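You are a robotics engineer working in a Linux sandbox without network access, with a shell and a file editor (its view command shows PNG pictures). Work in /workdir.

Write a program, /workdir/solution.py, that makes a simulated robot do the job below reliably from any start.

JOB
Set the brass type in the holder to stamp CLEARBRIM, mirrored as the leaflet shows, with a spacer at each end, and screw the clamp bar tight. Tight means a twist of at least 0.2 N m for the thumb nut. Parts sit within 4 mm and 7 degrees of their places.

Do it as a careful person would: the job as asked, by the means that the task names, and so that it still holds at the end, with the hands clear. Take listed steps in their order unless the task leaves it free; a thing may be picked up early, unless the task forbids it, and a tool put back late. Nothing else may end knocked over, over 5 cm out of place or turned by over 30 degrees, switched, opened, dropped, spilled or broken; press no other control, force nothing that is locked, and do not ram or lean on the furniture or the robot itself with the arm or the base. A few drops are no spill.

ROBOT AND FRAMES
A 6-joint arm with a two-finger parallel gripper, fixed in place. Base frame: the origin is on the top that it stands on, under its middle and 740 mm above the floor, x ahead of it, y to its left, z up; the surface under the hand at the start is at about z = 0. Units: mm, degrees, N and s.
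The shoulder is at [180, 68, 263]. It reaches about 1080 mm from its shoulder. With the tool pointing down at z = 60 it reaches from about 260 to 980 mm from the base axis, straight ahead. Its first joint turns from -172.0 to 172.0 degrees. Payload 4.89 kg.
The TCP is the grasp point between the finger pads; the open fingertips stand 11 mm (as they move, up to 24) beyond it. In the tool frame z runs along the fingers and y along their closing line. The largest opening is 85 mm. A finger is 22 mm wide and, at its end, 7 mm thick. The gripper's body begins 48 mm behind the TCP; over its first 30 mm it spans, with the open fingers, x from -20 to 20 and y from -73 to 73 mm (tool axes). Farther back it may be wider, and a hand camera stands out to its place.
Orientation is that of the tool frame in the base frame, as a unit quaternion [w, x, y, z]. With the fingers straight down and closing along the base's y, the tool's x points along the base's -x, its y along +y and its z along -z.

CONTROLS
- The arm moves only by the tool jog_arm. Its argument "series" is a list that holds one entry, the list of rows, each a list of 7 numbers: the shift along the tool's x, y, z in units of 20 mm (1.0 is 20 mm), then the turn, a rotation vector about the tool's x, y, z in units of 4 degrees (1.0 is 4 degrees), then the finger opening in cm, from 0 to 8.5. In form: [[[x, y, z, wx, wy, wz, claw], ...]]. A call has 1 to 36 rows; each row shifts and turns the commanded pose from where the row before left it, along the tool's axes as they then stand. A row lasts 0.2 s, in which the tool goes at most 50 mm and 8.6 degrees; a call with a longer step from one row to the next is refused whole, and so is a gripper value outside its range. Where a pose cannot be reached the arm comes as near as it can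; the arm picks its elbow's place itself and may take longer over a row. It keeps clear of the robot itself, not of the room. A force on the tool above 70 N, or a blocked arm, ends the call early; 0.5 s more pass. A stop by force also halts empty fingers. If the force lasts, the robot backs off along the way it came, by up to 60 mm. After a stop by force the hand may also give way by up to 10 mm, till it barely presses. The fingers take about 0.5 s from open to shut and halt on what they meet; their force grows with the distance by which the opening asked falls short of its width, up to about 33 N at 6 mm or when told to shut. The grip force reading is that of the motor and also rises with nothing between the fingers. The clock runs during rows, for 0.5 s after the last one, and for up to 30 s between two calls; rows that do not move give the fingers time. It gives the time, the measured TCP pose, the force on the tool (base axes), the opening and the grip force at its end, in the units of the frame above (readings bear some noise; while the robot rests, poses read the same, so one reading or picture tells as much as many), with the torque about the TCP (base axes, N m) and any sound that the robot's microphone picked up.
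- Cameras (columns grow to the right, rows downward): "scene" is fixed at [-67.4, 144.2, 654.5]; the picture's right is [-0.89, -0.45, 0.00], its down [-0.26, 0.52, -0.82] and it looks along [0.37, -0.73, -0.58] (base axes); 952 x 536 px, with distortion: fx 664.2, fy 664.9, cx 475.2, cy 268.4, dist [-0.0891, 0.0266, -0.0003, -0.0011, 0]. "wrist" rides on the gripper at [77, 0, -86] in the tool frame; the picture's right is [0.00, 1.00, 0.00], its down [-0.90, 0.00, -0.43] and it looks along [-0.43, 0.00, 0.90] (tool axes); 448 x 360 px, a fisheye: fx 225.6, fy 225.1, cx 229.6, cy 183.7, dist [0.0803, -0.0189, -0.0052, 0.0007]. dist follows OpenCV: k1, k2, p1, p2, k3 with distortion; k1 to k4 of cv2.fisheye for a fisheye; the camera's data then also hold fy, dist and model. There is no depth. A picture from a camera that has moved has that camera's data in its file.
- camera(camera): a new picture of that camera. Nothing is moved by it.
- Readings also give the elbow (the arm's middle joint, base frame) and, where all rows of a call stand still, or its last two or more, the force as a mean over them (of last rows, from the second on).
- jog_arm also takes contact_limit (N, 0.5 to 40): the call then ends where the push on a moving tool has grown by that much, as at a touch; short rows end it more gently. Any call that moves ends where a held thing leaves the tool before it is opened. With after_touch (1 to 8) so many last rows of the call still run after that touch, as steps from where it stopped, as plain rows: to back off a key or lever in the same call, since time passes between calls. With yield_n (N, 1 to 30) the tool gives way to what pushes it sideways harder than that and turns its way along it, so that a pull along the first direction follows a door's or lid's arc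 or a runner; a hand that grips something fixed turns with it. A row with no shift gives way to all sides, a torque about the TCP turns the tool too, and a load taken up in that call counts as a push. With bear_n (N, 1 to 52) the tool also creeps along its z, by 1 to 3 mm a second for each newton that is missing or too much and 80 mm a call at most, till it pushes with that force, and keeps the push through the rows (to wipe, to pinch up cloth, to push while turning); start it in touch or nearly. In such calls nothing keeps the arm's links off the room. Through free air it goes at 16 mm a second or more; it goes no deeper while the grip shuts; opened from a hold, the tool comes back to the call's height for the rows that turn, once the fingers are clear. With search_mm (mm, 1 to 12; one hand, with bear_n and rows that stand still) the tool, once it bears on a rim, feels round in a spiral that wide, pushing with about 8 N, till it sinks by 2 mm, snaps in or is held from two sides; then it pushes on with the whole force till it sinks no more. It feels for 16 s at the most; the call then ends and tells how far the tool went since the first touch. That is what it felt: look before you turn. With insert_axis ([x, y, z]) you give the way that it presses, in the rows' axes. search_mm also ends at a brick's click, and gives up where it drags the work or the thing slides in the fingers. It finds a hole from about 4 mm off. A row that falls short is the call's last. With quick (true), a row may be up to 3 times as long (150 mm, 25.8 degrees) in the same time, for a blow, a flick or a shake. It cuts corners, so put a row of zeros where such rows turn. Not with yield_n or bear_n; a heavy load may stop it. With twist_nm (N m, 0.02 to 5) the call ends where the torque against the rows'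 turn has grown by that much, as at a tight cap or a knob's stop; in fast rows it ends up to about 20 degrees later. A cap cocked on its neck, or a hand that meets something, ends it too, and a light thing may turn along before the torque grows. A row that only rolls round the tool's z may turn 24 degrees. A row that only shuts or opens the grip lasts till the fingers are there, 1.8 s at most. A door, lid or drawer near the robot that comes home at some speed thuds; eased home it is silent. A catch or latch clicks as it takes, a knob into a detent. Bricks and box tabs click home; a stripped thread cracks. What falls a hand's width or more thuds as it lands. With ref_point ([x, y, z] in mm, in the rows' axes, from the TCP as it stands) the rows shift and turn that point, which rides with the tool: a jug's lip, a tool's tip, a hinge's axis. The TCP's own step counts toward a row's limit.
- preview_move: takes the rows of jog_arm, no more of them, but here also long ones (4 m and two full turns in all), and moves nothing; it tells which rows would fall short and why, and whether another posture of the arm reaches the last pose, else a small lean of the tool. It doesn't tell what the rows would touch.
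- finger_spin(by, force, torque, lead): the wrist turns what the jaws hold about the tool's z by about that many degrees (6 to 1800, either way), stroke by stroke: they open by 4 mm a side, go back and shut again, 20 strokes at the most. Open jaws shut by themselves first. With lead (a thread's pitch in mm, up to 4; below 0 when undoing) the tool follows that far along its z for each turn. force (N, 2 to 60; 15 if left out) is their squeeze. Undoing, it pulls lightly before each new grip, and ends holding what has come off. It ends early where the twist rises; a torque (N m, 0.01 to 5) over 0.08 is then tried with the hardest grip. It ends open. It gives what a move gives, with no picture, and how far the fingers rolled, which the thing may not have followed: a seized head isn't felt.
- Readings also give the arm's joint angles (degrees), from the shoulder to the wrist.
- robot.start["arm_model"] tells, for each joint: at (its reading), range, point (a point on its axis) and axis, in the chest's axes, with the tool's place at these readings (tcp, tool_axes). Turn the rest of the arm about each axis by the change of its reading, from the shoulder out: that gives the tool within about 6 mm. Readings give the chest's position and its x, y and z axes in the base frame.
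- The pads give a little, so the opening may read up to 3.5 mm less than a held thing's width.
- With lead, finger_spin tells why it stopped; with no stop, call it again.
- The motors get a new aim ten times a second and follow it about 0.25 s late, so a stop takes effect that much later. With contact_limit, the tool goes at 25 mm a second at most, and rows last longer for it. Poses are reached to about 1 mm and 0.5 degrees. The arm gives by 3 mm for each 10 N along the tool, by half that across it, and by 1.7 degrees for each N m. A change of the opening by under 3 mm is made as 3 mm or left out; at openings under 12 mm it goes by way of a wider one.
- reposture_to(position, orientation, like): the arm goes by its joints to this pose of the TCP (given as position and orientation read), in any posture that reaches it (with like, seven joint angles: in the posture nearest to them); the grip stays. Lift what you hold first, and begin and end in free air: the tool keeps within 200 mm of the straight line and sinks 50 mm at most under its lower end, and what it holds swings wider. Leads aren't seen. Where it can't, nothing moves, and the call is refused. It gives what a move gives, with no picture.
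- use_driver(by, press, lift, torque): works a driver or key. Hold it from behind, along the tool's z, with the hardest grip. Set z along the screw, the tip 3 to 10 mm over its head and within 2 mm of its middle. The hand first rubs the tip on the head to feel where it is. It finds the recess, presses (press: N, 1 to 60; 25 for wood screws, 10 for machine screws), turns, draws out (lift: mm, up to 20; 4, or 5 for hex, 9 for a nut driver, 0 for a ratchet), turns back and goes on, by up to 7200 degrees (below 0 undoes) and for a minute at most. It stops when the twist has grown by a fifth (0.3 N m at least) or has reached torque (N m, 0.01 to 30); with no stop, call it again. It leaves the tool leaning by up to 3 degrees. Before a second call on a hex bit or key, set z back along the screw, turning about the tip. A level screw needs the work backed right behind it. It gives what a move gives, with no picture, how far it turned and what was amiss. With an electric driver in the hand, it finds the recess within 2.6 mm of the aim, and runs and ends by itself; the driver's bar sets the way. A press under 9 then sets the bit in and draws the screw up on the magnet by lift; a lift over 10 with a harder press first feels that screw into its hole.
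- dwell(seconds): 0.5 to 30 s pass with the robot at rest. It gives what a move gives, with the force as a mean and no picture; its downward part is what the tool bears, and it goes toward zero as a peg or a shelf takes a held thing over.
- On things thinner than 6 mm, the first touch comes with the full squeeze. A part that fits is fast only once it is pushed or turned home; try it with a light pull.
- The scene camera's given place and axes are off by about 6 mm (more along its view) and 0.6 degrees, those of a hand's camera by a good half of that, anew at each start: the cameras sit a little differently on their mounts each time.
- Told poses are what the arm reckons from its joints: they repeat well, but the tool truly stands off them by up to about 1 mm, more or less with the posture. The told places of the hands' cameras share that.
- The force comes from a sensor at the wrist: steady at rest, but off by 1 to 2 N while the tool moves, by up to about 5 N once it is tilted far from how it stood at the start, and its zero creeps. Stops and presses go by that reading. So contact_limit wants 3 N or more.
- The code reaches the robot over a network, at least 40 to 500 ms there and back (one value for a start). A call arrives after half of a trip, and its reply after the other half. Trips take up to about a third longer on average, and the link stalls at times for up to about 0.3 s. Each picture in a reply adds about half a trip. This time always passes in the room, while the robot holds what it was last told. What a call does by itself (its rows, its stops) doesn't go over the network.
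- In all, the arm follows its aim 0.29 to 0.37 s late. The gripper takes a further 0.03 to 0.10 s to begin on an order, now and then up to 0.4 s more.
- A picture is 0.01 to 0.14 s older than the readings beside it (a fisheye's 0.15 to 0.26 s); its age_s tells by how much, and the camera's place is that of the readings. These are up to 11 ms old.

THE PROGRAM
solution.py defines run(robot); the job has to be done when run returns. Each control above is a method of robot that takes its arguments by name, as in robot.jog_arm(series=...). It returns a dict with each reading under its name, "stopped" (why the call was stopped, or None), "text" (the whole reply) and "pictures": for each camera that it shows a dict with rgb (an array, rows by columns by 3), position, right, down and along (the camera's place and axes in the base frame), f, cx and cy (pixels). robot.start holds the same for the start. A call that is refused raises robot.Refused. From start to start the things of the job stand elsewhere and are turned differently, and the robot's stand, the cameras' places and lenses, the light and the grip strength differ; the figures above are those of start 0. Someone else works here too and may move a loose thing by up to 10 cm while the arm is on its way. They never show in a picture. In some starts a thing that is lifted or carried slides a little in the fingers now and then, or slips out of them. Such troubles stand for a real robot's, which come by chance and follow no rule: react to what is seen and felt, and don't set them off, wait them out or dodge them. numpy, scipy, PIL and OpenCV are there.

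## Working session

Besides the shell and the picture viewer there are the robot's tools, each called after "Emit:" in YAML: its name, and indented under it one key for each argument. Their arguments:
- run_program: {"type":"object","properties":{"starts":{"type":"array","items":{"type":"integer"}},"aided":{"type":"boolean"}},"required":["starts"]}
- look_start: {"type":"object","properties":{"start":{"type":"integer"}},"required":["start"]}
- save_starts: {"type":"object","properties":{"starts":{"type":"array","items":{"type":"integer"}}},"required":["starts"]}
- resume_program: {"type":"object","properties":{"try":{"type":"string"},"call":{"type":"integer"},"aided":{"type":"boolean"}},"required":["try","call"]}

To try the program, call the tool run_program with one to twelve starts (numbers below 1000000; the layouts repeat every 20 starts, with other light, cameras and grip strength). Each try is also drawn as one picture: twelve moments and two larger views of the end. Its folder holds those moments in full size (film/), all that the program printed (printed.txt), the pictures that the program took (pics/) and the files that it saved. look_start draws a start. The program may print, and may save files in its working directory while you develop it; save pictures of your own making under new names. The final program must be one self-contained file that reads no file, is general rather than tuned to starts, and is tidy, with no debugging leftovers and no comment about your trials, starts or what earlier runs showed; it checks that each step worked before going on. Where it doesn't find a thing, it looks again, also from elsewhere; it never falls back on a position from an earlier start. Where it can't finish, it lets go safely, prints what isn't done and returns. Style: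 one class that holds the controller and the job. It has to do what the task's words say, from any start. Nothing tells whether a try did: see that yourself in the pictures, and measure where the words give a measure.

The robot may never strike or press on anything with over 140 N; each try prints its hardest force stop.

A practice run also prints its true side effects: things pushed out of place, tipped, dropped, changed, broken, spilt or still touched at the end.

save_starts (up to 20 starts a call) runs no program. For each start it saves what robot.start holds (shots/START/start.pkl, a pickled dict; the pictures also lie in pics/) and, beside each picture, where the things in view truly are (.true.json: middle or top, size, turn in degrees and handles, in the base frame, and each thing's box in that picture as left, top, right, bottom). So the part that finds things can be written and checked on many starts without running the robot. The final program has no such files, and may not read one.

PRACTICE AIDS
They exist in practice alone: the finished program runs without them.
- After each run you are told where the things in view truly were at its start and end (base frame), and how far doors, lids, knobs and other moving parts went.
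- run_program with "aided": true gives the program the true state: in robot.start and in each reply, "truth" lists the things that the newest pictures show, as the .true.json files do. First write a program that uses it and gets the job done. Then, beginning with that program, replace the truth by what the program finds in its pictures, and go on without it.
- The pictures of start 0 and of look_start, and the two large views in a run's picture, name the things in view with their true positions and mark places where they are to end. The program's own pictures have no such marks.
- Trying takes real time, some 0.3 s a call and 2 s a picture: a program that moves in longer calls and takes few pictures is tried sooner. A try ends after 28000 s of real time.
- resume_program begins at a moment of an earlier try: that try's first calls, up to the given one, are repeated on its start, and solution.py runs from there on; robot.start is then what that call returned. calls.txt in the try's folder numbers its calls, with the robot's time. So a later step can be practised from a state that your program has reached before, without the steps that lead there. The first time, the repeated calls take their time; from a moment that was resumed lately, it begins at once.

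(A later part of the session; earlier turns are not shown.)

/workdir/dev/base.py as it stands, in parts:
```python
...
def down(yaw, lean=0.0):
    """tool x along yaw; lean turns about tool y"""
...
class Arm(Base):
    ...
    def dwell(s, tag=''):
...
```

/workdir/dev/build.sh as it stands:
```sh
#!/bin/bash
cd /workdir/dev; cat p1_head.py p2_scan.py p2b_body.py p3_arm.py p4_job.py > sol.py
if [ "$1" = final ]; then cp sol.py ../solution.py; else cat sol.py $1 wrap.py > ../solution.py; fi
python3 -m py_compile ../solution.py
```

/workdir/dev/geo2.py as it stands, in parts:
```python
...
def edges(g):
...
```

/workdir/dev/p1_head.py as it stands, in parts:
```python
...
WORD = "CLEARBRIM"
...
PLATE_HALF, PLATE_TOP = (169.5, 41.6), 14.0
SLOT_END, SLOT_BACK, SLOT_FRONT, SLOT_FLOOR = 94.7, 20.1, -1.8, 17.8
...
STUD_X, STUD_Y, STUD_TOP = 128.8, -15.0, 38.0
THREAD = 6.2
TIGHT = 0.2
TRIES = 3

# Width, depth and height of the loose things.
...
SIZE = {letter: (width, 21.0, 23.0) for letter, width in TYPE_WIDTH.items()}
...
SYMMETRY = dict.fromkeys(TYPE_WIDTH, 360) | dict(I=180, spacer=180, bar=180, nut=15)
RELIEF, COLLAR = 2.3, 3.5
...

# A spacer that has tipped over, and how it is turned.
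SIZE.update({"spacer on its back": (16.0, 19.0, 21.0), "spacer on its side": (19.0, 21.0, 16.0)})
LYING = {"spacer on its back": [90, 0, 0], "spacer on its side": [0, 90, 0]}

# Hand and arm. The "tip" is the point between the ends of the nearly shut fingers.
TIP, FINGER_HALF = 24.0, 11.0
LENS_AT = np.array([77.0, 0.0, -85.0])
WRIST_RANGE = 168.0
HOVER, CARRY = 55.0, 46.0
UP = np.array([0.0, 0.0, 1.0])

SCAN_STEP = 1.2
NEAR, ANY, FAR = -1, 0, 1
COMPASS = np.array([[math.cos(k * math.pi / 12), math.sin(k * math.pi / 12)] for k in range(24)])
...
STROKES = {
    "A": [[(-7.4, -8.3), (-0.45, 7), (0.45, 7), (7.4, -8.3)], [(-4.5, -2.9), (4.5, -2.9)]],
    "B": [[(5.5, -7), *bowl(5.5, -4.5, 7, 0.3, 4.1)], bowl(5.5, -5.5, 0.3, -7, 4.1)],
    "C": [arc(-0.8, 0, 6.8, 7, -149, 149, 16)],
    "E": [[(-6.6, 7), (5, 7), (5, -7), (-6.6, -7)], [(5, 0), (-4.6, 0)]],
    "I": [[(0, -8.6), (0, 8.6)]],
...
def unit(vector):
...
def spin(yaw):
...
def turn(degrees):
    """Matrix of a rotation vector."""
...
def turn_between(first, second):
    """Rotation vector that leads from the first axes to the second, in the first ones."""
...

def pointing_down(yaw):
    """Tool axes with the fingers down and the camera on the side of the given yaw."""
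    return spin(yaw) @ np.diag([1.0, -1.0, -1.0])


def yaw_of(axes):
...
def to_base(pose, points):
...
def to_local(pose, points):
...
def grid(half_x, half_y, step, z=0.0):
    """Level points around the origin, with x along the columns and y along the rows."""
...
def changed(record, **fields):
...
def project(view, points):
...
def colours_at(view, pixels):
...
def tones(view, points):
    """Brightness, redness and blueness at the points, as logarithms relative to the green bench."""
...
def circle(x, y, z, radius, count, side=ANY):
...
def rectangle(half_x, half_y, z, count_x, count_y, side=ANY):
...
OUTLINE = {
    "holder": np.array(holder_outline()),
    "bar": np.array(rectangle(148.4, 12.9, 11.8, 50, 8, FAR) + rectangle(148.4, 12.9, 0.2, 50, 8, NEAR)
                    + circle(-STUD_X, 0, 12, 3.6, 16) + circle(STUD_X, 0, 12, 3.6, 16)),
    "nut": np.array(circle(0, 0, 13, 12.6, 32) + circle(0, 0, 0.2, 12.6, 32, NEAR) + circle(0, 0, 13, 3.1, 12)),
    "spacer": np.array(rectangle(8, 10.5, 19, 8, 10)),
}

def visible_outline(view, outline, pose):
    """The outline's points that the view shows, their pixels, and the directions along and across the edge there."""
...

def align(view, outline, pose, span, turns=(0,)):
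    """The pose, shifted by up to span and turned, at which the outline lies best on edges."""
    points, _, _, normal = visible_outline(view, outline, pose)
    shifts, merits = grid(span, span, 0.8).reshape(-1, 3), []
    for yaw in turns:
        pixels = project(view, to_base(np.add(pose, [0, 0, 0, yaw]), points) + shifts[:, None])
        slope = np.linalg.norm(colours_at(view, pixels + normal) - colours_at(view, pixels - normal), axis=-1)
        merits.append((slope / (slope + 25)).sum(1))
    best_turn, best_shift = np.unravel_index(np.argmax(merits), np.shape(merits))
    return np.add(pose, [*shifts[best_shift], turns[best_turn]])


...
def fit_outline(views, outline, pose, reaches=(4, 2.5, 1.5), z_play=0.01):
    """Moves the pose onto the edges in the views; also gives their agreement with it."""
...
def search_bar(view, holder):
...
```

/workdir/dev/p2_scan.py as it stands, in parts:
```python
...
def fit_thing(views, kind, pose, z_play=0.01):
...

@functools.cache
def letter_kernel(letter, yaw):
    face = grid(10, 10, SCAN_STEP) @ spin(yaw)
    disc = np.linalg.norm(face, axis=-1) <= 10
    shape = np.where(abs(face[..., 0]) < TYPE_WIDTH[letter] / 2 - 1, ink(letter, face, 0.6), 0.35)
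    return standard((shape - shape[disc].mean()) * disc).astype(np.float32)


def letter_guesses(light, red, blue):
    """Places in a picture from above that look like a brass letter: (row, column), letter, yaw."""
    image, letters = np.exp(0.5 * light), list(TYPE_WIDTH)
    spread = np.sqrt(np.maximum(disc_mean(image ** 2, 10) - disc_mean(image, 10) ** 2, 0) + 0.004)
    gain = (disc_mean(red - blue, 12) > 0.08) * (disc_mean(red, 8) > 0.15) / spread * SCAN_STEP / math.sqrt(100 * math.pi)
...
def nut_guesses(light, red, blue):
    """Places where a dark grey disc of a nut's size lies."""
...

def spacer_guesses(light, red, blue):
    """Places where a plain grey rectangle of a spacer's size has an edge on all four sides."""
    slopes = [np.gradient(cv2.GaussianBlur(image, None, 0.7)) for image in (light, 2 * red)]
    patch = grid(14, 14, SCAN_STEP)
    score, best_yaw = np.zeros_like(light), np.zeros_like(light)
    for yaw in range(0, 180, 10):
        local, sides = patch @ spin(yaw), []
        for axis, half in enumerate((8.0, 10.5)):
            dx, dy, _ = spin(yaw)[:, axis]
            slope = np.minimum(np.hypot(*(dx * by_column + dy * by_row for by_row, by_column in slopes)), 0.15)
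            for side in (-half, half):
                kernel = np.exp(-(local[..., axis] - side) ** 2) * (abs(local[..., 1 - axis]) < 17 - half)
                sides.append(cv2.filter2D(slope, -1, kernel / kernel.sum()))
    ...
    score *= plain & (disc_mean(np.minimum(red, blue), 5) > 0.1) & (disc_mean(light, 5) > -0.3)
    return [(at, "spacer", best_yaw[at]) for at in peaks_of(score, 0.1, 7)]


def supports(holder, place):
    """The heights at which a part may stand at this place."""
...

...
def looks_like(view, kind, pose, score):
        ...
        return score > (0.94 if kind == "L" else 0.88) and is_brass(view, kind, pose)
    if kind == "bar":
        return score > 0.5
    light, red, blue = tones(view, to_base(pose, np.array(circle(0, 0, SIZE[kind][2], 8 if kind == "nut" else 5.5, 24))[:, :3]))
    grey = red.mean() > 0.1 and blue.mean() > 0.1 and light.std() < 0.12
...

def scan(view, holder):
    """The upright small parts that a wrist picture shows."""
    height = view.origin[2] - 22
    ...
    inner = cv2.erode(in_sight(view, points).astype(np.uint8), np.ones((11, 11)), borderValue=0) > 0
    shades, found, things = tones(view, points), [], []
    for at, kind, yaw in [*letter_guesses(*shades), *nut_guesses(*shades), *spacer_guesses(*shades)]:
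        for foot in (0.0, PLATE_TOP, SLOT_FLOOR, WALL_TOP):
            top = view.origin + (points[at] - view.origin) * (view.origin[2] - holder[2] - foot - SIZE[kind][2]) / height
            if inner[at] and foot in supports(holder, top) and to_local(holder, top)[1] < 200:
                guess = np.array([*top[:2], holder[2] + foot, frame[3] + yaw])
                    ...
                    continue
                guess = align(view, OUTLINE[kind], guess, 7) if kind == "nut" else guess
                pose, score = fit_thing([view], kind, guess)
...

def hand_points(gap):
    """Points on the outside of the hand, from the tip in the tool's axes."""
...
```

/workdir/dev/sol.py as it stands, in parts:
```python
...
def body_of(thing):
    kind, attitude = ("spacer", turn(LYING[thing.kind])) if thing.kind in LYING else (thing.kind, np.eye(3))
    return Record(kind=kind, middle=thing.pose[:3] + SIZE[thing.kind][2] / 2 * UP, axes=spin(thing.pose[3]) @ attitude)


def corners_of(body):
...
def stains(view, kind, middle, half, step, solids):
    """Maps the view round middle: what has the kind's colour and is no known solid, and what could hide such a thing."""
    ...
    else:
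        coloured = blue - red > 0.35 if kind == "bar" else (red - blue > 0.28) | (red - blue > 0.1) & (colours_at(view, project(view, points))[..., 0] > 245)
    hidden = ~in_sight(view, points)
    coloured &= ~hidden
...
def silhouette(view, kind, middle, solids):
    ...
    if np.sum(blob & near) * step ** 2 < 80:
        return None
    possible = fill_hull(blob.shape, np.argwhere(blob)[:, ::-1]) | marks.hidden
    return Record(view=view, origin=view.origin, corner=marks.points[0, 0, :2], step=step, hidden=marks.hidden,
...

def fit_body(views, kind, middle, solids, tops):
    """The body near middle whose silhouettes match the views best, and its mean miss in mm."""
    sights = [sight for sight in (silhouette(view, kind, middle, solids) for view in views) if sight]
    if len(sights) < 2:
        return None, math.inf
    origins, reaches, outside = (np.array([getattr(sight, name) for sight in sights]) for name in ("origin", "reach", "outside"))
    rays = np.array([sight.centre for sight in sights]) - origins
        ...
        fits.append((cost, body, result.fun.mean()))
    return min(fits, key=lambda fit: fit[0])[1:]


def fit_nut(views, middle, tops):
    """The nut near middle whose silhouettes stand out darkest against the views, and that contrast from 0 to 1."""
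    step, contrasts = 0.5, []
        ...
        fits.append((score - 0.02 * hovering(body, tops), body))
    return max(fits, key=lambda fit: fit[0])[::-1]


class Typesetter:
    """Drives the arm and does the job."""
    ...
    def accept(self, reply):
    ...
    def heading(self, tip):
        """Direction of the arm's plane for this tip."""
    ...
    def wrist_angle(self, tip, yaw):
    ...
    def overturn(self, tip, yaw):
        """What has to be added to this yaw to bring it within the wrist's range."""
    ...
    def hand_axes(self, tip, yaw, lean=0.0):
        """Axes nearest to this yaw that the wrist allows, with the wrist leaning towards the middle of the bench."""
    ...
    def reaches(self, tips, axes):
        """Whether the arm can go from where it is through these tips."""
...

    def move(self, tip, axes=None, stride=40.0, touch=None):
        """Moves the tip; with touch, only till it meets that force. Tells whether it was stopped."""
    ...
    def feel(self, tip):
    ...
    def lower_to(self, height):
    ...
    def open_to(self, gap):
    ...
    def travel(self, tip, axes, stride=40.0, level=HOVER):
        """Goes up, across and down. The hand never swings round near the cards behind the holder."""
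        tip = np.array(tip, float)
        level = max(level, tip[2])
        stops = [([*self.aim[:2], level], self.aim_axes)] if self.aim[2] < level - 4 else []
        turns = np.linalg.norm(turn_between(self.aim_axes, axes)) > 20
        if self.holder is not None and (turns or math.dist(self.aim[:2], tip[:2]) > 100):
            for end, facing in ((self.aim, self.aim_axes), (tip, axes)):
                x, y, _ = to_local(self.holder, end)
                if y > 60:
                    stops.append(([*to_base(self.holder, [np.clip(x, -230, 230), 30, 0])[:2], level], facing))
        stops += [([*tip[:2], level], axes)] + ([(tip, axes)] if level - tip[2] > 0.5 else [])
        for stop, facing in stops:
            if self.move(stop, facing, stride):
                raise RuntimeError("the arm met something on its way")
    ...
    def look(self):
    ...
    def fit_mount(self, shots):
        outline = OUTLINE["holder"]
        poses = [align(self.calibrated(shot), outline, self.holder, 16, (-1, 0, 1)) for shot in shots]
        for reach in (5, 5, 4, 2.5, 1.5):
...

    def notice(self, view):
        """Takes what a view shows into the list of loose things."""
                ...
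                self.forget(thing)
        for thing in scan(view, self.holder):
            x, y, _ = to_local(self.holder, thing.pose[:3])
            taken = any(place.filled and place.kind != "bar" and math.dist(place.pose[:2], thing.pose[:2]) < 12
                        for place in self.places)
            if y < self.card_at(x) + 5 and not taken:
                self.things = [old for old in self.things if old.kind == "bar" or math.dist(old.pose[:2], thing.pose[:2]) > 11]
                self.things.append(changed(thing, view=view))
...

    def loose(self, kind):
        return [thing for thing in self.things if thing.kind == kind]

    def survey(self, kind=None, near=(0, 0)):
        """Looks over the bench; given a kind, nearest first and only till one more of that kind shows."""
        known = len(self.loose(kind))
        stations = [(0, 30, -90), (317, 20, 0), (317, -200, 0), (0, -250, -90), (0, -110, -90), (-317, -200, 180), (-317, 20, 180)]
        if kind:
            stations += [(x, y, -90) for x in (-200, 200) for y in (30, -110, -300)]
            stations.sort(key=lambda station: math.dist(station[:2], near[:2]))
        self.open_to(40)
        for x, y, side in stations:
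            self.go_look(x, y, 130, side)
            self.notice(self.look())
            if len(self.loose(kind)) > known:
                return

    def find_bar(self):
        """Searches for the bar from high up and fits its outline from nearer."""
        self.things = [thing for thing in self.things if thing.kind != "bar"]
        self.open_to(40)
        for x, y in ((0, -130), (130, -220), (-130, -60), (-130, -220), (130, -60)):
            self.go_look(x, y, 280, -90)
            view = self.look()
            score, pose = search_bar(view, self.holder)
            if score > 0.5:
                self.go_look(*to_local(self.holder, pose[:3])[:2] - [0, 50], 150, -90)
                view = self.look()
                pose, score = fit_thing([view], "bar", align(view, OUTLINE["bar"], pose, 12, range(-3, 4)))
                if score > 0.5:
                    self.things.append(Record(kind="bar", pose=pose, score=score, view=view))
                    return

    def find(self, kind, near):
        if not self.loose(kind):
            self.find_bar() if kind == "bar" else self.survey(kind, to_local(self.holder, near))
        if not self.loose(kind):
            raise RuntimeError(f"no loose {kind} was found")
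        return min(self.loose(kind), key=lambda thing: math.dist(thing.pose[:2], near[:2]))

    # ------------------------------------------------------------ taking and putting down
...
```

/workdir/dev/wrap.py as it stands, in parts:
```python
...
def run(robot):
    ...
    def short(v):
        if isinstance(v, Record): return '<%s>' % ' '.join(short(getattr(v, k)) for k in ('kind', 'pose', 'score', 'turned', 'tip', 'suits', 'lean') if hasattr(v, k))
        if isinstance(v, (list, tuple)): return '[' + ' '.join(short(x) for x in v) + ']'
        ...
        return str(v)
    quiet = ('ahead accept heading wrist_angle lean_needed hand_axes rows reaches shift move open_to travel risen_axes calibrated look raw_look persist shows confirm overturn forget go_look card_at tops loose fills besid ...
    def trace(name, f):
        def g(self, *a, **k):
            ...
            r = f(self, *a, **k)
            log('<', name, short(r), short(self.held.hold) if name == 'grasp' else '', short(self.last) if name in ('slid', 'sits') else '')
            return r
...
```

```bash
cd /workdir/dev && python3 - <<'E'
def edit(path, *pairs):
    s=open(path).read()
    for a,b in pairs:
        assert s.count(a)==1, (path, a, s.count(a))
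        s=s.replace(a,b)
    open(path,'w').write(s)

edit('p1_head.py',
('''TRIES = 3
''','''MISHAPS = 12
'''),
('''# A spacer that has tipped over, and how it is turned.
SIZE.update({"spacer on its back": (16.0, 19.0, 21.0), "spacer on its side": (19.0, 21.0, 16.0)})
LYING = {"spacer on its back": [90, 0, 0], "spacer on its side": [0, 90, 0]}
''','''# Parts without a letter that lie level, but on a wrong face: what they are and how they are turned.
LYING = {"spacer on its back": ("spacer", [90, 0, 0]), "spacer on its side": ("spacer", [0, 90, 0]),
         "nut on its head": ("nut", [180, 0, 0])}
SIZE.update(zip(LYING, [(16.0, 19.0, 21.0), (19.0, 21.0, 16.0), SIZE["nut"]]))
'''),
('''WRIST_RANGE = 168.0
HOVER, CARRY = 55.0, 46.0
''','''WRIST_RANGE, WRIST_BACK, WRIST_LINK, WRIST_RADIUS = 168.0, 266.0, 100.0, 60.0
PITCH_RANGE = -30, 60
HOVER, CARRY, CARRY_LOW = 55.0, 46.0, 31.0
'''),
('''def pointing_down(yaw):
    """Tool axes with the fingers down and the camera on the side of the given yaw."""
    return spin(yaw) @ np.diag([1.0, -1.0, -1.0])
''','''def pointing_down(yaw, pitch=0.0):
    """Tool axes with the fingers down and the camera on the side of the given yaw; a pitch raises the camera."""
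    return spin(yaw) @ np.diag([1.0, -1.0, -1.0]) @ turn([0, pitch, 0])
'''),
('''    "spacer": np.array(rectangle(8, 10.5, 19, 8, 10)),
''','''    "nut on its head": np.array(circle(0, 0, 13 - COLLAR, 12.6, 32) + circle(0, 0, 0.2, 12.6, 32, NEAR) + circle(0, 0, 13, 3.1, 12)),
    **{kind: np.array(rectangle(x / 2, y / 2, z, 8, 10)) for kind, (x, y, z) in SIZE.items() if kind.startswith("spacer")},
'''),
('''def align(view, outline, pose, span, turns=(0,)):
    """The pose, shifted by up to span and turned, at which the outline lies best on edges."""
    points, _, _, normal = visible_outline(view, outline, pose)
    shifts, merits = grid(span, span, 0.8).reshape(-1, 3), []
    for yaw in turns:
        pixels = project(view, to_base(np.add(pose, [0, 0, 0, yaw]), points) + shifts[:, None])
        slope = np.linalg.norm(colours_at(view, pixels + normal) - colours_at(view, pixels - normal), axis=-1)
        merits.append((slope / (slope + 25)).sum(1))
    best_turn, best_shift = np.unravel_index(np.argmax(merits), np.shape(merits))
''','''def align(views, outline, pose, span, turns=(0,)):
    """The pose, shifted by up to span and turned, at which the outline lies best on edges."""
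    shifts = grid(span, span, 0.8).reshape(-1, 3)
    merits = np.zeros((len(turns), len(shifts)))
    for view, (i, yaw) in itertools.product(views, enumerate(turns)):
        turned = np.add(pose, [0, 0, 0, yaw])
        points, _, _, normal = visible_outline(view, outline, turned)
        pixels = project(view, to_base(turned, points) + shifts[:, None])
        slope = np.linalg.norm(colours_at(view, pixels + normal) - colours_at(view, pixels - normal), axis=-1)
        merits[i] += (slope / (slope + 25)).sum(1)
    best_turn, best_shift = np.unravel_index(merits.argmax(), merits.shape)
'''))

edit('p2_scan.py',
('''def spacer_guesses(light, red, blue):''','''def spacer_guesses(light, red, blue, kind="spacer"):'''),
('''        for axis, half in enumerate((8.0, 10.5)):
''','''        for axis, half in enumerate(halves):
'''),
('''    patch = grid(14, 14, SCAN_STEP)
''','''    patch, halves = grid(14, 14, SCAN_STEP), np.divide(SIZE[kind][:2], 2)
'''),
('''(abs(local[..., 1 - axis]) < 17 - half)''','''(abs(local[..., 1 - axis]) < halves[1 - axis] - 1.5)'''),
('''[(at, "spacer", best_yaw[at])''','''[(at, kind, best_yaw[at])'''),
('''def supports(holder, place):''','''def upright_guesses(*shades):
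    return [*letter_guesses(*shades), *nut_guesses(*shades), *spacer_guesses(*shades)]


def tipped_spacer_guesses(*shades):
    return [guess for kind in LYING if kind.startswith("spacer") for guess in spacer_guesses(*shades, kind)]


def supports(holder, place):'''),
('''def scan(view, holder):
    """The upright small parts that a wrist picture shows."""''','''def scan(view, holder, guesses):
    """The small parts that a wrist picture shows lying level."""'''),
('''    shades, found, things = tones(view, points), [], []
    for at, kind, yaw in [*letter_guesses(*shades), *nut_guesses(*shades), *spacer_guesses(*shades)]:
''','''    found, things = [], []
    for at, kind, yaw in guesses(*tones(view, points)):
'''),
('''[1] < 200:''','''[1] < 240:'''),
('''align(view, OUTLINE[kind], guess, 7)''','''align([view], OUTLINE[kind], guess, 7)'''),
('''    if kind == "bar":
        return score > 0.5
''',''''''))
s=open('p2_scan.py').read()
s=s[:s.index('def hand_points')]+'''@functools.cache
def hand_points(span, gap):
    """Points in the hand and in the way of its fingers as they close on a span, from the tip in the tool's axes."""
    behind, half_x = (0, 6, 38, 55, 75, 150), (11.5, 11.5, 14, 20, 20, 45)
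    inner, outer = (span / 2 - 1.5,) * 3 + (0,) * 3, (gap / 2 + 6.7, gap / 2 + 14.5, gap / 2 + 26, 52, 68, 45)
    points = list(itertools.product((60, 97), (-22, 0, 22), (-98,)))
    for z in (0, 6, 14, 22, 30, 38, 46, 55, 65, 75, 100, 125, 150):
        x, near, far = (np.interp(z, behind, profile) for profile in (half_x, inner, outer))
        y = np.linspace(near, far, 6)
        points += itertools.product(np.linspace(-x, x, 7), [*y, *-y], [-z])
    return np.array(points)
'''
open('p2_scan.py','w').write(s)

edit('p2b_body.py',
('''    kind, attitude = ("spacer", turn(LYING[thing.kind])) if thing.kind in LYING else (thing.kind, np.eye(3))
    return Record(kind=kind, middle=thing.pose[:3] + SIZE[thing.kind][2] / 2 * UP, axes=spin(thing.pose[3]) @ attitude)
''','''    kind, attitude = LYING.get(thing.kind, (thing.kind, [0, 0, 0]))
    return Record(kind=kind, middle=thing.pose[:3] + SIZE[thing.kind][2] / 2 * UP, axes=spin(thing.pose[3]) @ turn(attitude))


def rolls_left(kind, face):
    """How many quarter turns stand a thing up when this direction of its own points up."""
    return round(1 - (face[2] if kind in STROKES or kind == "nut" else abs(face[2])))
'''),
('''def fit_body(views, kind, middle, solids, tops):''','''def fit_level(views, kind, middle, tops):
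    """The spacer or nut near middle if it lies level on any of its faces."""
    names = [kind] + [name for name in LYING if LYING[name][0] == kind]
    turns, fits = range(0, 180, 6) if kind == "spacer" else [0], []
    for name, foot in itertools.product(names, np.unique(tops(middle + grid(8, 8, 4)).round(1))):
        pose = align(views[:4], OUTLINE[name], [*middle[:2], foot, 0], 9, turns)
        pose, score = fit_outline(views, OUTLINE[name], pose, z_play=0.3)
        fits.append((score, body_of(Record(kind=name, pose=pose))))
    score, body = max(fits, key=lambda fit: fit[0])
    return body if score > 0.55 else None


def fit_brass(views, kind, middle, solids, tops):'''.replace('fit_brass','fit_body')),
('''    """The body near middle whose silhouettes match the views best, and its mean miss in mm."""''','''    """The type or bar near middle whose silhouettes match the views best."""'''),
('''        return None, math.inf
''','''        return None
'''),
('''    return min(fits, key=lambda fit: fit[0])[1:]
''','''    _, body, miss = min(fits, key=lambda fit: fit[0])
    return body if miss < 0.9 else None
'''),
('''    """The nut near middle whose silhouettes stand out darkest against the views, and that contrast from 0 to 1."""''','''    """The nut near middle whose silhouettes stand out darkest against the views."""'''),
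('''    return max(fits, key=lambda fit: fit[0])[::-1]
''','''    score, body = max(fits, key=lambda fit: fit[0])
    return body if score > 0.48 else None
'''),
('''        coloured = blue - red > 0.35 if kind == "bar" else (red - blue > 0.28) | (red - blue > 0.1) & (colours_at(view, project(view, points))[..., 0] > 245)
''','''        glare = colours_at(view, project(view, points))[..., 0] > 245
        coloured = blue - red > 0.35 if kind == "bar" else red - blue > np.where(glare, 0.1, 0.28)
'''))

edit('p3_arm.py',
('''align(self.calibrated(shot), outline''','''align([self.calibrated(shot)], outline'''),
('''scan(view, self.holder):''','''scan(view, self.holder, upright_guesses):'''),
('''    def move(self, tip, axes=None''','''    def headroom(self, tip, axes, span, gap, without=None):
        """How far the hand and the wrist's housings are above what stands under them."""
        wrist = tip - WRIST_BACK * axes[:, 2]
        across = spin(self.heading(wrist))[:, 1]
        link = wrist + WRIST_LINK * unit(np.cross(across, axes[:, 2]))
        housings = np.array([wrist, link, link - 1.3 * WRIST_LINK * across])[:, None] + WRIST_RADIUS * (grid(1, 1, 1).reshape(-1, 3) - UP)
        points = np.vstack([tip + hand_points(span, gap) @ axes.T, *housings])
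        return np.min(points[:, 2] - self.tops(points, without))

    def move(self, tip, axes=None'''),
('''        """Goes up, across and down. The hand never swings round near the cards behind the holder."""
        tip = np.array(tip, float)
        level = max(level, tip[2])
        stops = [([*self.aim[:2], level], self.aim_axes)] if self.aim[2] < level - 4 else []
        turns = np.linalg.norm(turn_between(self.aim_axes, axes)) > 20
        if self.holder is not None and (turns or math.dist(self.aim[:2], tip[:2]) > 100):
            for end, facing in ((self.aim, self.aim_axes), (tip, axes)):
                x, y, _ = to_local(self.holder, end)
                if y > 60:
                    stops.append(([*to_base(self.holder, [np.clip(x, -230, 230), 30, 0])[:2], level], facing))
        stops += [([*tip[:2], level], axes)] + ([(tip, axes)] if level - tip[2] > 0.5 else [])
        for stop, facing in stops:
''','''        """Goes up, across and down. The hand never swings round near the cards, nor while it leans far over."""
        tip = np.array(tip, float)
        level = max(level, tip[2])
        turns = np.linalg.norm(turn_between(self.aim_axes, axes)) > 20
        leaving, arriving = ways = [([*self.aim[:2], level], self.aim_axes)], [([*tip[:2], level], axes)]
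        for way in ways:
            end, facing = way[0]
            if facing[2, 0] > 0.6:
                facing = pointing_down(yaw_of(facing), 30)
                way.append((end, facing))
            if self.holder is not None and (turns or math.dist(self.aim[:2], tip[:2]) > 100):
                x, y, _ = to_local(self.holder, end)
                if y > 60:
                    way.append(([*to_base(self.holder, [np.clip(x, -230, 230), 30, 0])[:2], level], facing))
        stops = leaving[int(self.aim[2] > level - 4):] + arriving[::-1] + ([(tip, axes)] if level - tip[2] > 0.5 else [])
        for stop, facing in stops:
'''))

open('p4_job.py','w').write('''
    def loose(self, kind):
        return [thing for thing in self.things if thing.kind == kind]

    def survey(self):
        self.open_to(40)
        for x, y, side in STATIONS:
            self.go_look(x, y, 130, side)
            self.notice(self.look())
        self.lose("bar", to_base(self.holder, [0, -100, 0]))

    def find(self, kind, near):
        """The nearest loose thing of this kind."""
        if not self.loose(kind):
            self.lose(kind, near)
            self.retrieve()
        return min(self.loose(kind), key=lambda thing: math.dist(thing.pose[:2], near[:2]))

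    # ------------------------------------------------------------ lost and tumbled things

    def lose(self, kind, near, shift=False):
        """Notes that a thing has to be looked for; with shift, it is to be moved to a free spot however it stands."""
        self.lost = Record(kind=kind, near=np.array(near[:3]), shift=shift)
        self.things = [thing for thing in self.things if thing.kind != kind
                       or kind != "bar" and math.dist(thing.pose[:2], near[:2]) > 20]

    def retrieve(self):
        """Looks for the lost thing and handles it till it stands upright."""
        for _ in range(7):
            kind, shift = self.lost.kind, self.lost.shift
            body = self.hunt(kind, self.lost.near)
            if body is None:
                self.lost = None
                raise RuntimeError(f"the missing {kind} was not found")
            known = any(math.dist(body_of(thing).middle, body.middle) < 4 for thing in self.loose(kind))
            if known and not shift and not rolls_left(kind, body.axes[2]) and abs(body.axes[2, 2]) > 0.99:
                self.lost = None
                return
            self.lose(kind, body.middle, shift)
            self.lift(body)
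            self.put_aside()
        raise RuntimeError(f"the {kind} was not stood up")

    def hunt(self, kind, near):
        """Looks over the bench, nearest first, for a body of this kind that is not known yet."""
        x, y, _ = to_local(self.holder, near)
        others = STATIONS + [(x, y, -90) for x in (-200, 200) for y in (30, -110, -300)] + BACK_STATIONS
        if kind == "bar":
            others = [(x, y, -90) for x in (-130, 130) for y in (-220, -60)]
        stations = [(np.clip(x, -300, 300), np.clip(y - 30, -300, 20), -90)] + sorted(others, key=lambda at: math.dist(at[:2], (x, y)))
        tried = [thing.pose for thing in self.loose(kind)]
        self.open_to(40)
        for x, y, side in stations:
            self.go_look(x, y, 280 if kind == "bar" else 130, side)
            for middle in sorted(self.candidates(self.look(), kind), key=lambda middle: math.dist(middle, near)):
                if all(math.dist(middle[:2], old[:2]) > 15 for old in tried):
                    tried.append(middle)
                    body = self.examine_bar(middle) if kind == "bar" else self.examine(kind, middle)
                    if body:
                        return body
        return None

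    def candidates(self, view, kind):
        """The middles of all that may be a thing of this kind in the view, in any attitude."""
        if kind == "bar":
            score, pose = search_bar(view, self.holder)
            return [pose[:3] + 6 * UP] if score > 0.4 else []
        self.notice(view)
        middles = [body_of(thing).middle for thing in self.loose(kind)]
        if kind == "spacer":
            strays = [body_of(thing).middle for thing in scan(view, self.holder, tipped_spacer_guesses)]
        else:
            marks = stains(view, kind, [*(view.origin - 40 * view.tool[:, 0])[:2], 16], 200, 1.2, self.solids())
            strays = [marks.points[blob].mean(0) for blob in marks.blobs if 90 < blob.sum() < 1000]
        for middle in strays:
            x, y, _ = to_local(self.holder, middle)
            if abs(x) < 480 and -380 < y < self.card_at(x) + 10 and not self.filled_at(middle):
                middles.append(middle)
        return middles

    def views_round(self, middle, height):
        """Slanting views of a place from up to seven sides."""
        views = []
        for side, aside in [(side, way * 105) for i, side in enumerate((-90, -45, 0, 45, 180, -135, 90, 135)) for way in (1, -1)[::(-1) ** i]]:
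            yaw = self.holder[3] + side
            tip = to_base([*middle[:2], 0, yaw], [-67, aside, height])
            axes = self.hand_axes(tip, yaw)
            if len(views) < 7 and self.headroom(tip, axes, 40, 40) > 15 and self.reaches([tip], axes):
                self.travel(tip, axes, level=height)
                views.append(self.look())
        return views

    def examine(self, kind, middle):
        """The body of this kind that lies at a place, if any."""
        views = self.views_round(middle, 66)
        for view in views:
            self.notice(view)
        there = [thing for thing in self.things if thing.kind != "bar" and math.dist(thing.pose[:2], middle[:2]) < 12]
        if len(views) < 2 or any(thing.kind != kind and thing.kind in STROKES for thing in there):
            return None
        everything, self.things = self.things, [thing for thing in self.things if all(thing is not other for other in there)]
        if kind in STROKES:
            body = fit_body(views, kind, middle, self.solids(), self.tops)
        else:
            body = fit_level(views, kind, middle, self.tops) or (fit_nut(views, middle, self.tops) if kind == "nut" else None)
        self.things = everything
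        return body

    def examine_bar(self, middle):
        """The bar's body at a place, if it is there; flat on the bench it is listed as a loose thing too."""
        self.go_look(*to_local(self.holder, middle)[:2] - [0, 50], 150, -90)
        view = self.look()
        pose = align([view], OUTLINE["bar"], search_bar(view, self.holder)[1], 12, range(-3, 4))
        pose, score = fit_thing([view], "bar", pose)
        if score > 0.65 and self.tops(to_base(pose, grid(145, 10, 5))).max() < self.holder[2] + 1:
            self.things.append(Record(kind="bar", pose=pose, view=view))
            return body_of(self.things[-1])
        return fit_body(self.views_round(middle, 110), "bar", middle + 14 * UP, self.solids(), self.tops)

    def rolls(self, body):
        """Ways to close on two upright sides of a body and pitch the hand till one of its faces is level."""
        spins = range(0, 180, 15) if body.kind == "nut" else [0]
        for spun, across, side in itertools.product(spins, range(3), (1, -1)):
            closing = side * (body.axes @ spin(spun))[:, across]
            if abs(closing[2]) > 0.6 or SIZE[body.kind][across] > 30 or spun and across:
                continue
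            yaw = math.degrees(math.atan2(closing[0], -closing[1]))
            ahead, level, _ = pointing_down(yaw).T
            squared = Rotation.align_vectors(level, closing)[0].as_matrix() @ body.axes @ spin(spun)
            halves = np.minimum(np.divide(SIZE[body.kind], 2), 12 if body.kind != "nut" else [1, 1, 6.5] if across < 2 else 7)
            halves[across] = 0
            contact = body.middle + halves * np.array(list(itertools.product(np.linspace(-1, 1, 6), repeat=3))) @ squared.T
            for face, pitch in itertools.product([*np.eye(3), *-np.eye(3)], range(PITCH_RANGE[0], PITCH_RANGE[1] + 1, 15)):
                end = pitch + math.degrees(math.atan2(squared @ face @ ahead, squared @ face @ UP))
                if not face[across] and PITCH_RANGE[0] - 12 < end < PITCH_RANGE[1] + 12:
                    yield Record(kind=body.kind, span=SIZE[body.kind][across], yaw=yaw, pitch=pitch, contact=contact,
                                 width=np.ptp(corners_of(body) @ level) if body.kind != "bar" else SIZE["bar"][across],
                                 end=np.clip(end, *PITCH_RANGE), height=abs(face) @ SIZE[body.kind],
                                 cost=10 * rolls_left(body.kind, face) + 8 * abs(closing[2]) + (abs(pitch) + abs(end)) / 60)

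    def choose_roll(self, body):
        """The grip that is clear of all around, within reach, and lets the body be set down on its best face."""
        grips = []
        for roll in self.rolls(body):
            axes, hand = pointing_down(roll.yaw, roll.pitch), pointing_down(0, roll.end)
            options = []
            for play, along in itertools.product((12, 6), range(-8, 9, 2)):
                gap = round(roll.width + play)
                level = body.middle + along * spin(roll.yaw)[:, 0]
                room, lowest = self.headroom(level, axes, roll.span, gap), np.min(hand_points(roll.span, gap) @ hand[2])
                for rise in np.arange(max(1.2 - room, -9), 10, 1.5):
                    tip = level + rise * UP
                    hold = hand @ ((tip - body.middle) @ axes) + roll.height / 2 * UP
                    x, _, z = ((roll.contact - tip) @ axes).T
                    covered = np.mean((abs(x) < FINGER_HALF - 1) & (z < -1.5))
                    if hold[2] + lowest > 1 and covered > 0.25:
                        cost = roll.cost - 6 * min(covered, 0.65) - 0.4 * min(room + rise, hold[2] + lowest, 3) - play / 6
                        options.append(changed(roll, cost=cost, tip=tip, axes=axes, gap=gap, hold=hold, hand=hand))
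            grips += sorted(options, key=lambda grip: grip.cost)[:1]
        for grip in sorted(grips, key=lambda grip: grip.cost)[:40]:
            if self.reaches([[*grip.tip[:2], self.level_over(body)], grip.tip - 2 * UP], grip.axes):
                return grip
        raise RuntimeError(f"the {body.kind} cannot be gripped where it lies")

    @staticmethod
    def level_over(body):
        return max(corners_of(body)[:, 2].max() + 25, HOVER + 10)

    def lift(self, body):
        """Takes a body in any attitude into the hand."""
        grip, level = self.choose_roll(body), self.level_over(body)
        self.travel([*grip.tip[:2], level], grip.axes, level=level)
        self.open_to(grip.gap)
        if self.lower_to(grip.tip[2]) and self.tip[2] > grip.tip[2] + 3:
            raise RuntimeError(f"the fingers did not get round the {body.kind}")
        grip.span = self.open_to(0)
        if grip.span < 9:
            raise RuntimeError(f"the fingers closed beside the {body.kind}")
        if body.kind == "bar":
            grip.hand = spin(90 * (abs(body.axes[:, 0] @ spin(grip.yaw)[:, 0]) < 0.5)) @ grip.hand
        self.held, self.lost = grip, None
        self.move(self.aim + 6 * UP, stride=3)
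        self.move([*self.aim[:2], level + 10 * (body.kind == "bar")], stride=15)

    def put_aside(self):
        """Sets the thing in the hand down on a free spot in front of the holder, to be looked at again there."""
        held = self.held
        around = to_base([0, 0, 0, self.holder[3]], grid(170, 40, 5) if held.kind == "bar" else grid(45, 45, 5))

        def drawback(spot):
            return 3000 * np.mean(self.tops(spot + around) > self.holder[2] + 1) + math.dist(spot[:2], self.aim[:2])

        spots = sorted(to_base(self.holder, grid(160, 90, 30).reshape(-1, 3) - [0, 190, 0]), key=drawback)
        for spot, turned in itertools.product(spots[:30], (0, 180) if held.kind == "bar" else (135, -135, 165, -165, 105, -105)):
            pose = np.array([*spot, turned + (self.holder[3] if held.kind == "bar" else self.heading(spot) - yaw_of(held.hand))])
            tip, axes = to_base(pose, held.hold), spin(pose[3]) @ held.hand
            clear = self.headroom(tip + 3 * UP, axes, held.span, held.span + 6) > 2 and not self.overturn(tip, yaw_of(axes))
            if clear and self.reaches([tip + CARRY * UP, tip], axes):
                break
        self.touch_down(self.carry(pose, CARRY), 8)
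        self.release()
        self.lose(held.kind, spot)

    # ------------------------------------------------------------ taking and putting down

    def choose_grip(self, thing, goal):
        """The best grip from above that is clear of all around, within reach, and suits the goal; None without one.

        A type goes in with the fingers' edge just short of its right side, where its neighbour will be.
        """
        kind, grips = thing.kind, []
        width, span, _ = SIZE[kind]
        usual, highest = dict(bar=(7.0, 7.5), nut=(4.0, 5.0), spacer=(11.5, 13.0)).get(kind, (11.5, 16.0))
        shifts = dict(bar=(28, 40, 14, 0), nut=(0,)).get(kind, (width / 2 - FINGER_HALF - 1,))
        for (order, shift), turned, extra in itertools.product(enumerate(shifts), (0, 180), range(0, 360, SYMMETRY[kind])):
            pose = thing.pose + [0, 0, 0, extra]
            yaw = pose[3] + turned
            foot = to_base(pose, [-shift if kind == "bar" and turned else shift, 0, 0])
            if self.overturn(foot, yaw) or abs(self.wrist_angle(goal, goal[3] + turned)) > WRIST_RANGE - 6:
                continue
            rise = max(0.8 - self.headroom(foot, pointing_down(yaw), span, span + 7, thing), usual)
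            swing = abs(self.wrist_angle(foot, yaw) - self.wrist_angle(self.aim, yaw_of(self.aim_axes)))
            if rise <= highest:
                grips.append(Record(kind=kind, pose=pose, turned=turned, tip=foot + rise * UP, axes=pointing_down(yaw),
                                    span=span, cost=0.5 * rise + 0.1 * order + (turned + swing) / 100))
        for grip in sorted(grips, key=lambda grip: grip.cost)[:2]:
            if self.reaches([[*grip.tip[:2], max(HOVER, CARRY + grip.tip[2] - grip.pose[2]) + 3], grip.tip - 2 * UP], grip.axes):
                return grip
        return None

    def look_at(self, thing):
        """Looks from where the hand is, and forgets the thing unless it is seen again, be it dimly in the hand's shade."""
        view = self.look()
        self.notice(view)
        self.forget(thing)
        if not any(math.dist(other.pose[:2], thing.pose[:2]) < 11 for other in self.loose(thing.kind)):
            guess = thing.pose if thing.kind in STROKES else align([view], OUTLINE[thing.kind], thing.pose, 4)
            pose, score = fit_thing([view], thing.kind, guess)
            if score > (0.7 if thing.kind in STROKES else 0.55) and math.dist(pose[:2], thing.pose[:2]) < 5:
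                self.things.append(Record(kind=thing.kind, pose=pose, view=view))

    def take(self, place):
        """Picks up a loose thing for this place, after moving it to a free spot if it has no fit grip where it stands."""
        near = place.pose
        for _ in range(10):
            thing = self.find(place.kind, near)
            near, grip = thing.pose, self.choose_grip(thing, place.pose)
            if grip is None:
                self.lose(thing.kind, thing.pose, shift=True)
                self.retrieve()
                continue
            above = np.array([*grip.tip[:2], max(HOVER, thing.pose[2] + 40)])
            if thing.view.told_tip is self.tip and math.dist(self.tip, above) < 16:
                return self.grasp(thing, grip, above)
            self.open_to(40)
            self.travel(above, grip.axes)
            self.look_at(thing)
        raise RuntimeError(f"the {place.kind} was not picked up")

    def grasp(self, thing, grip, above):
        self.gap = grip.span + 7
        self.move(above, grip.axes)
        self.lose(thing.kind, thing.pose, shift=True)
        if self.lower_to(grip.tip[2]) or math.dist(self.tip, grip.tip) > 2:
            raise RuntimeError(f"the fingers did not get round the {thing.kind}")
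        if abs(self.open_to(0) - grip.span) > (2.8 if thing.kind == "nut" else 1.2):
            raise RuntimeError(f"the fingers did not close squarely on the {thing.kind}")
        view = self.look()
        pose, score = fit_thing([view], grip.kind, [*grip.pose[:3], yaw_of(view.tool) - grip.turned])
        ahead = unit(np.cross(UP, view.tool[:, 1]))
        squared = np.column_stack([ahead, -view.tool[:, 1], np.cross(view.tool[:, 1], ahead)]) @ spin(-grip.turned)
        hold = view.tip - pose[:3]
        hold -= (hold @ view.tool[:, 1]) * view.tool[:, 1]
        self.held = changed(grip, view=view, pose=pose, score=score, hold=hold @ squared, hand=squared.T @ view.tool)
        self.lost = None
        self.move(self.aim + 6 * UP, stride=3)

    def check_hold(self):
        """Makes sure that the thing in the hand still sits as it was gripped."""
        held = self.held
        pose, score = fit_thing([changed(held.view, rgb=self.look().rgb)], held.kind, held.pose)
        turned = abs(pose[3] - held.pose[3]) * (held.kind != "nut")
        if abs((pose[:3] - held.pose[:3]) @ held.view.tool[:, 0]) > 1.5 or turned > 4 or score < 0.6 * held.score:
            raise RuntimeError(f"the {held.kind} slid in the fingers")

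    def carry(self, pose, height):
        """Takes the thing in the hand to above this pose; gives the height of the tip with the thing set down there."""
        tip = to_base(pose, self.held.hold)
        level = height + self.holder[2] + self.held.hold[2] + 12 * (self.held.kind == "bar")
        axes = spin(pose[3]) @ self.held.hand
        if self.held.kind == "bar" and np.linalg.norm(turn_between(self.aim_axes, axes)) > 15:
            for facing in (self.aim_axes, axes):
                self.travel([*to_base(self.holder, [0, -130, 0])[:2], level], facing, 25, level)
        self.travel([*tip[:2], level], axes, 25, level)
        return tip[2]

    def release(self):
        span, self.held = self.held.span, None
        self.open_to(span + 6)
        self.move([*self.aim[:2], max(HOVER, self.aim[2] + 25)], stride=15)
        self.open_to(40)

    # ------------------------------------------------------------ the job

    def list_places(self):
        """The places in the leaflet's order: the row from the right, then the bar and the two nuts."""
        places, edge = [], SLOT_END
        for kind in ("spacer", *WORD, "spacer"):
            places.append((kind, [edge - SIZE[kind][0] / 2, SLOT_BACK - SIZE[kind][1] / 2, SLOT_FLOOR]))
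            edge -= SIZE[kind][0]
        places.append(("bar", [0, STUD_Y, PLATE_TOP]))
        places += [("nut", [side * STUD_X, STUD_Y, PLATE_TOP + SIZE["bar"][2]]) for side in (1, -1)]
        self.places = [Record(kind=kind, pose=np.array([*to_base(self.holder, at), self.holder[3]]), filled=False, started=False)
                       for kind, at in places]

    def beside(self, place, step):
        return np.array([*to_base(place.pose, step), place.pose[3]])

    def set_piece(self, place):
        """Brings a type or spacer into the slot from the front and slides it against the back wall and its neighbour."""
        last = place is self.places[len(WORD) + 1]
        self.take(place)
        self.carry(self.beside(place, [-4, -75, 0]), CARRY_LOW if to_local(self.holder, self.aim)[1] < -60 else CARRY)
        floor = self.carry(self.beside(place, [-4, -1.5, 0]), CARRY_LOW)
        self.check_hold()
        if last:
            if not self.feel(self.ahead([7, 0, 0])):
                raise RuntimeError("the last letter was not felt")
            self.move(self.ahead([-1.0, 0, 0]))
        if abs(self.touch_down(floor)) > 2:
            raise RuntimeError(f"the {place.kind} did not reach the slot's floor")
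        self.move(self.ahead([0, 0, 0.6]))
        self.feel(self.ahead([0, 5, 0]))
        self.move(self.ahead([0, -0.6, 0]))
        self.feel(self.ahead([3 if last else 8, 0, 0]))
        self.move(self.ahead([-0.1, 0.7, -0.5]))
        self.release()
        self.confirm(place)

    def sits(self, view, place):
        """Whether the view shows the right thing, the right way round, in this place."""
        pose, score = fit_thing([view], place.kind, place.pose)
        turned = abs(pose[3] - place.pose[3]) * (place.kind != "nut")
        return score > (0.86 if place.kind in STROKES else 0.5) and math.dist(pose[:2], place.pose[:2]) < 2.6 and turned < 4

    def shows(self, place):
        """Checks a place from where the hand is and, failing that, from two other sides."""
        x, y, _ = to_local(self.holder, place.pose[:3])
        for station in (None, (x, y - 15, 100, -90), (x + 30, y + 15, 100, 90)):
            if station:
                self.go_look(*station)
            if self.sits(self.look(), place):
                return True
        return False

    def confirm(self, place):
        place.filled = self.shows(place)
        if not place.filled:
            place.started = False
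            self.lose(place.kind, place.pose, shift=True)
            raise RuntimeError(f"the {place.kind} does not sit in its place")

    def first_amiss(self, places):
        self.go_look(0, -15, 110, -90)
        view = self.look()
        return next((place for place in places if place.filled and not self.sits(view, place) and not self.shows(place)), None)

    def check_row(self, row):
        """Checks the pieces set so far; where one is amiss, it and those left of it come out again."""
        amiss = self.first_amiss(row)
        for place in row[::-1] if amiss else []:
            if place.filled:
                place.filled = False
                self.lose(place.kind, place.pose, shift=True)
                self.retrieve()
            if place is amiss:
                raise RuntimeError(f"the {place.kind} in the row had moved")

    def set_bar(self, place):
        """Lowers the bar onto both studs, as far as the fingers can go beside the type, and lets it slide down."""
        self.take(place)
        self.carry(self.beside(place, [0, -0.5, 0]), CARRY)
        self.check_hold()
        over, deepest = self.aim, self.holder[2] + SLOT_FLOOR + SIZE["M"][2] + 3
        for step in ((0, 0), (0, -0.9), (0.9, -0.3), (-0.9, -0.3), (0, 0.9)):
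            self.move([*(over + spin(self.holder[3]) @ [*step, 0])[:2], self.aim[2]])
            self.touch_down(deepest, 2)
            if self.tip[2] - self.held.hold[2] < self.holder[2] + STUD_TOP - 1.5:
                break
            self.move(self.aim + 3 * UP, stride=3)
        else:
            raise RuntimeError("the bar did not go over the studs")
        self.release()
        self.press_bar(place)
        self.confirm(place)

    def press_bar(self, place):
        """Presses the bar down near each end till both ends are felt to lie on the plate."""
        top, seated = place.pose[2] + SIZE["bar"][2], 0
        self.open_to(14)
        for side in (1, -1) * 4:
            over = to_base(place.pose, [side * 90, -4, HOVER - PLATE_TOP])
            self.travel(over, self.hand_axes(over, self.holder[3] - 90))
            seated = seated + 1 if abs(self.touch_down(top)) < 1.2 else 0
            if seated == 2:
                break
            if not seated:
                self.move([*self.aim[:2], max(top, self.aim[2] - 8)], stride=0.6, touch=12)
        self.move(over)
        self.open_to(40)

    def start_nut(self, place):
        """Puts a nut over the end of its stud and lets go of it."""
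        self.take(place)
        thread = self.carry(place.pose, CARRY) + THREAD
        self.check_hold()
        if self.touch_down(thread) > 2:
            self.accept(self.robot.jog_arm(series=[[[0] * 7] * 5], bear_n=4, search_mm=3))
            self.aim, self.aim_axes = self.tip, self.axes
        if abs(self.tip[2] - thread) > 2:
            raise RuntimeError("the nut did not go onto the stud")
        self.held, place.started = None, True
        self.open_to(36)

    def twist(self, degrees, torque, lead):
        """Turns what stands between the fingers; tells whether the wrist felt that torque."""
        reply = self.accept(self.robot.finger_spin(by=degrees, force=15, torque=torque, lead=lead))
        self.aim, self.aim_axes, self.gap = self.tip, self.axes, 36.0
        return "torque asked" in (reply["stopped"] or "")

    def nut_height(self, place):
        """Feels how far the nut on this stud stands above its seat, and leaves the open fingers round it."""
        self.travel([*place.pose[:2], HOVER + 10], self.hand_axes(place.pose, place.pose[3] + 180))
        self.open_to(14)
        top = place.pose[2] + SIZE["nut"][2]
        higher = self.touch_down(top + THREAD, THREAD + 2.5) + THREAD
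        self.move(self.aim + 4 * UP)
        self.open_to(38)
        if not -2 < higher < THREAD + 2 or self.lower_to(place.pose[2] + higher + 4.5):
            place.started = False
            self.lose("nut", place.pose, shift=True)
            raise RuntimeError("the nut is not on its stud")
        return higher

    def screw_down(self, place):
        """Runs a started nut down its stud till it lies on the bar and bears more than the twist asked for."""
        tight = False
        for spare in (0.05, 0.05, 0.05, 0.05, 0.04, 0.03, 0.02, 0.02, 0.0):
            higher = self.nut_height(place)
            if tight and higher < 1.2:
                break
            tight = self.twist(900.0, TIGHT + spare, 1.0)
        else:
            raise RuntimeError("the nut is not tight")
        self.twist(60.0, TIGHT + 0.1, 1.0)
        self.move([*self.aim[:2], HOVER + 10], stride=15)
        self.confirm(place)

    def advance(self):
        """Does what is left of the job."""
        if not self.places:
            self.find_holder()
            self.calibrate()
            self.list_places()
            self.survey()
        *row, bar, right, left = self.places
        if self.lost:
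            self.retrieve()
        if not bar.filled:
            if row[0].filled:
                self.check_row(row)
            for place in row:
                if not place.filled:
                    self.set_piece(place)
            self.check_row(row)
            self.set_bar(bar)
        for place in (right, left):
            if not place.started:
                self.start_nut(place)
            if not place.filled:
                self.screw_down(place)

    def let_go(self):
        """Sets down what the hand holds and gets the hand free."""
        if self.held and self.accept(self.robot.dwell(seconds=0.6))["finger_gap"] > 8:
            self.move([*self.aim[:2], max(self.aim[2], CARRY + self.held.hold[2])], stride=10)
            self.put_aside()
        if self.held:
            self.lose(self.held.kind, self.tip)
            self.held = None
        if self.gap < 25:
            self.open_to(max(self.reply["finger_gap"] + 6, 25))
        self.move([*self.aim[:2], max(self.aim[2], HOVER)], stride=10)

    def work(self):
        for attempt in range(MISHAPS):
            try:
                if attempt:
                    self.let_go()
                self.advance()
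                break
            except (RuntimeError, self.robot.Refused) as error:
                print(f"Mishap: {error}")
        self.let_go()
        amiss = self.first_amiss(self.places)
        print("amiss", amiss and amiss.kind, [place.kind for place in self.places if not place.filled])


def run(robot):
    Typesetter(robot).work()
''')
edit('p3_arm.py',
('''            taken = any(place.filled and place.kind != "bar" and math.dist(place.pose[:2], thing.pose[:2]) < 12
                        for place in self.places)
            if y < self.card_at(x) + 5 and not taken:
''','''            if y < self.card_at(x) + 5 and not self.filled_at(thing.pose):
'''),
('''    def notice(self, view):''','''    def filled_at(self, point):
        return any(place.filled and place.kind != "bar" and math.dist(place.pose[:2], point[:2]) < 12 for place in self.places)

    def notice(self, view):'''))
edit('p1_head.py',
('''SCAN_STEP = 1.2
''','''# Where the wrist camera looks from: x and y in the holder's frame, and on which side of the hand it is.
STATIONS = [(0, 30, -90), (317, 20, 0), (317, -200, 0), (0, -250, -90), (0, -110, -90), (-317, -200, 180), (-317, 20, 180)]
BACK_STATIONS = [(-150, 50, 180), (0, 50, 180), (150, 50, 0)]

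SCAN_STEP = 1.2
'''))
edit('wrap.py',
(""", short(self.last) if name in ('slid', 'sits') else '')""",")"),
("('kind', 'pose', 'score', 'turned', 'tip', 'suits', 'lean')","('kind', 'pose', 'middle', 'score', 'turned', 'tip', 'yaw', 'pitch', 'end', 'gap', 'hold', 'cost')"),
("""        if isinstance(v, Record): return""","""        if isinstance(v, Record) and hasattr(v, 'rgb'): return 'V'
        if isinstance(v, Record) and hasattr(v, 'middle'): return '<%s %s up %s>' % (v.kind, v.middle, v.axes[2])
        if isinstance(v, Record): return"""),
("notice fit_lens '","notice fit_lens headroom filled_at solids rolls sits feel lower_to '"))
E
./build.sh && grep -n "align(" sol.py
```

```text
267:def align(views, outline, pose, span, turns=(0,)):
542:                guess = align([view], OUTLINE[kind], guess, 7) if kind == "nut" else guess
697:        pose = align(views[:4], OUTLINE[name], [*middle[:2], foot, 0], 9, turns)
986:        poses = [align([self.calibrated(shot)], outline, self.holder, 16, (-1, 0, 1)) for shot in shots]
1166:        pose = align([view], OUTLINE["bar"], search_bar(view, self.holder)[1], 12, range(-3, 4))
1290:            guess = thing.pose if thing.kind in STROKES else align([view], OUTLINE[thing.kind], thing.pose, 4)
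```

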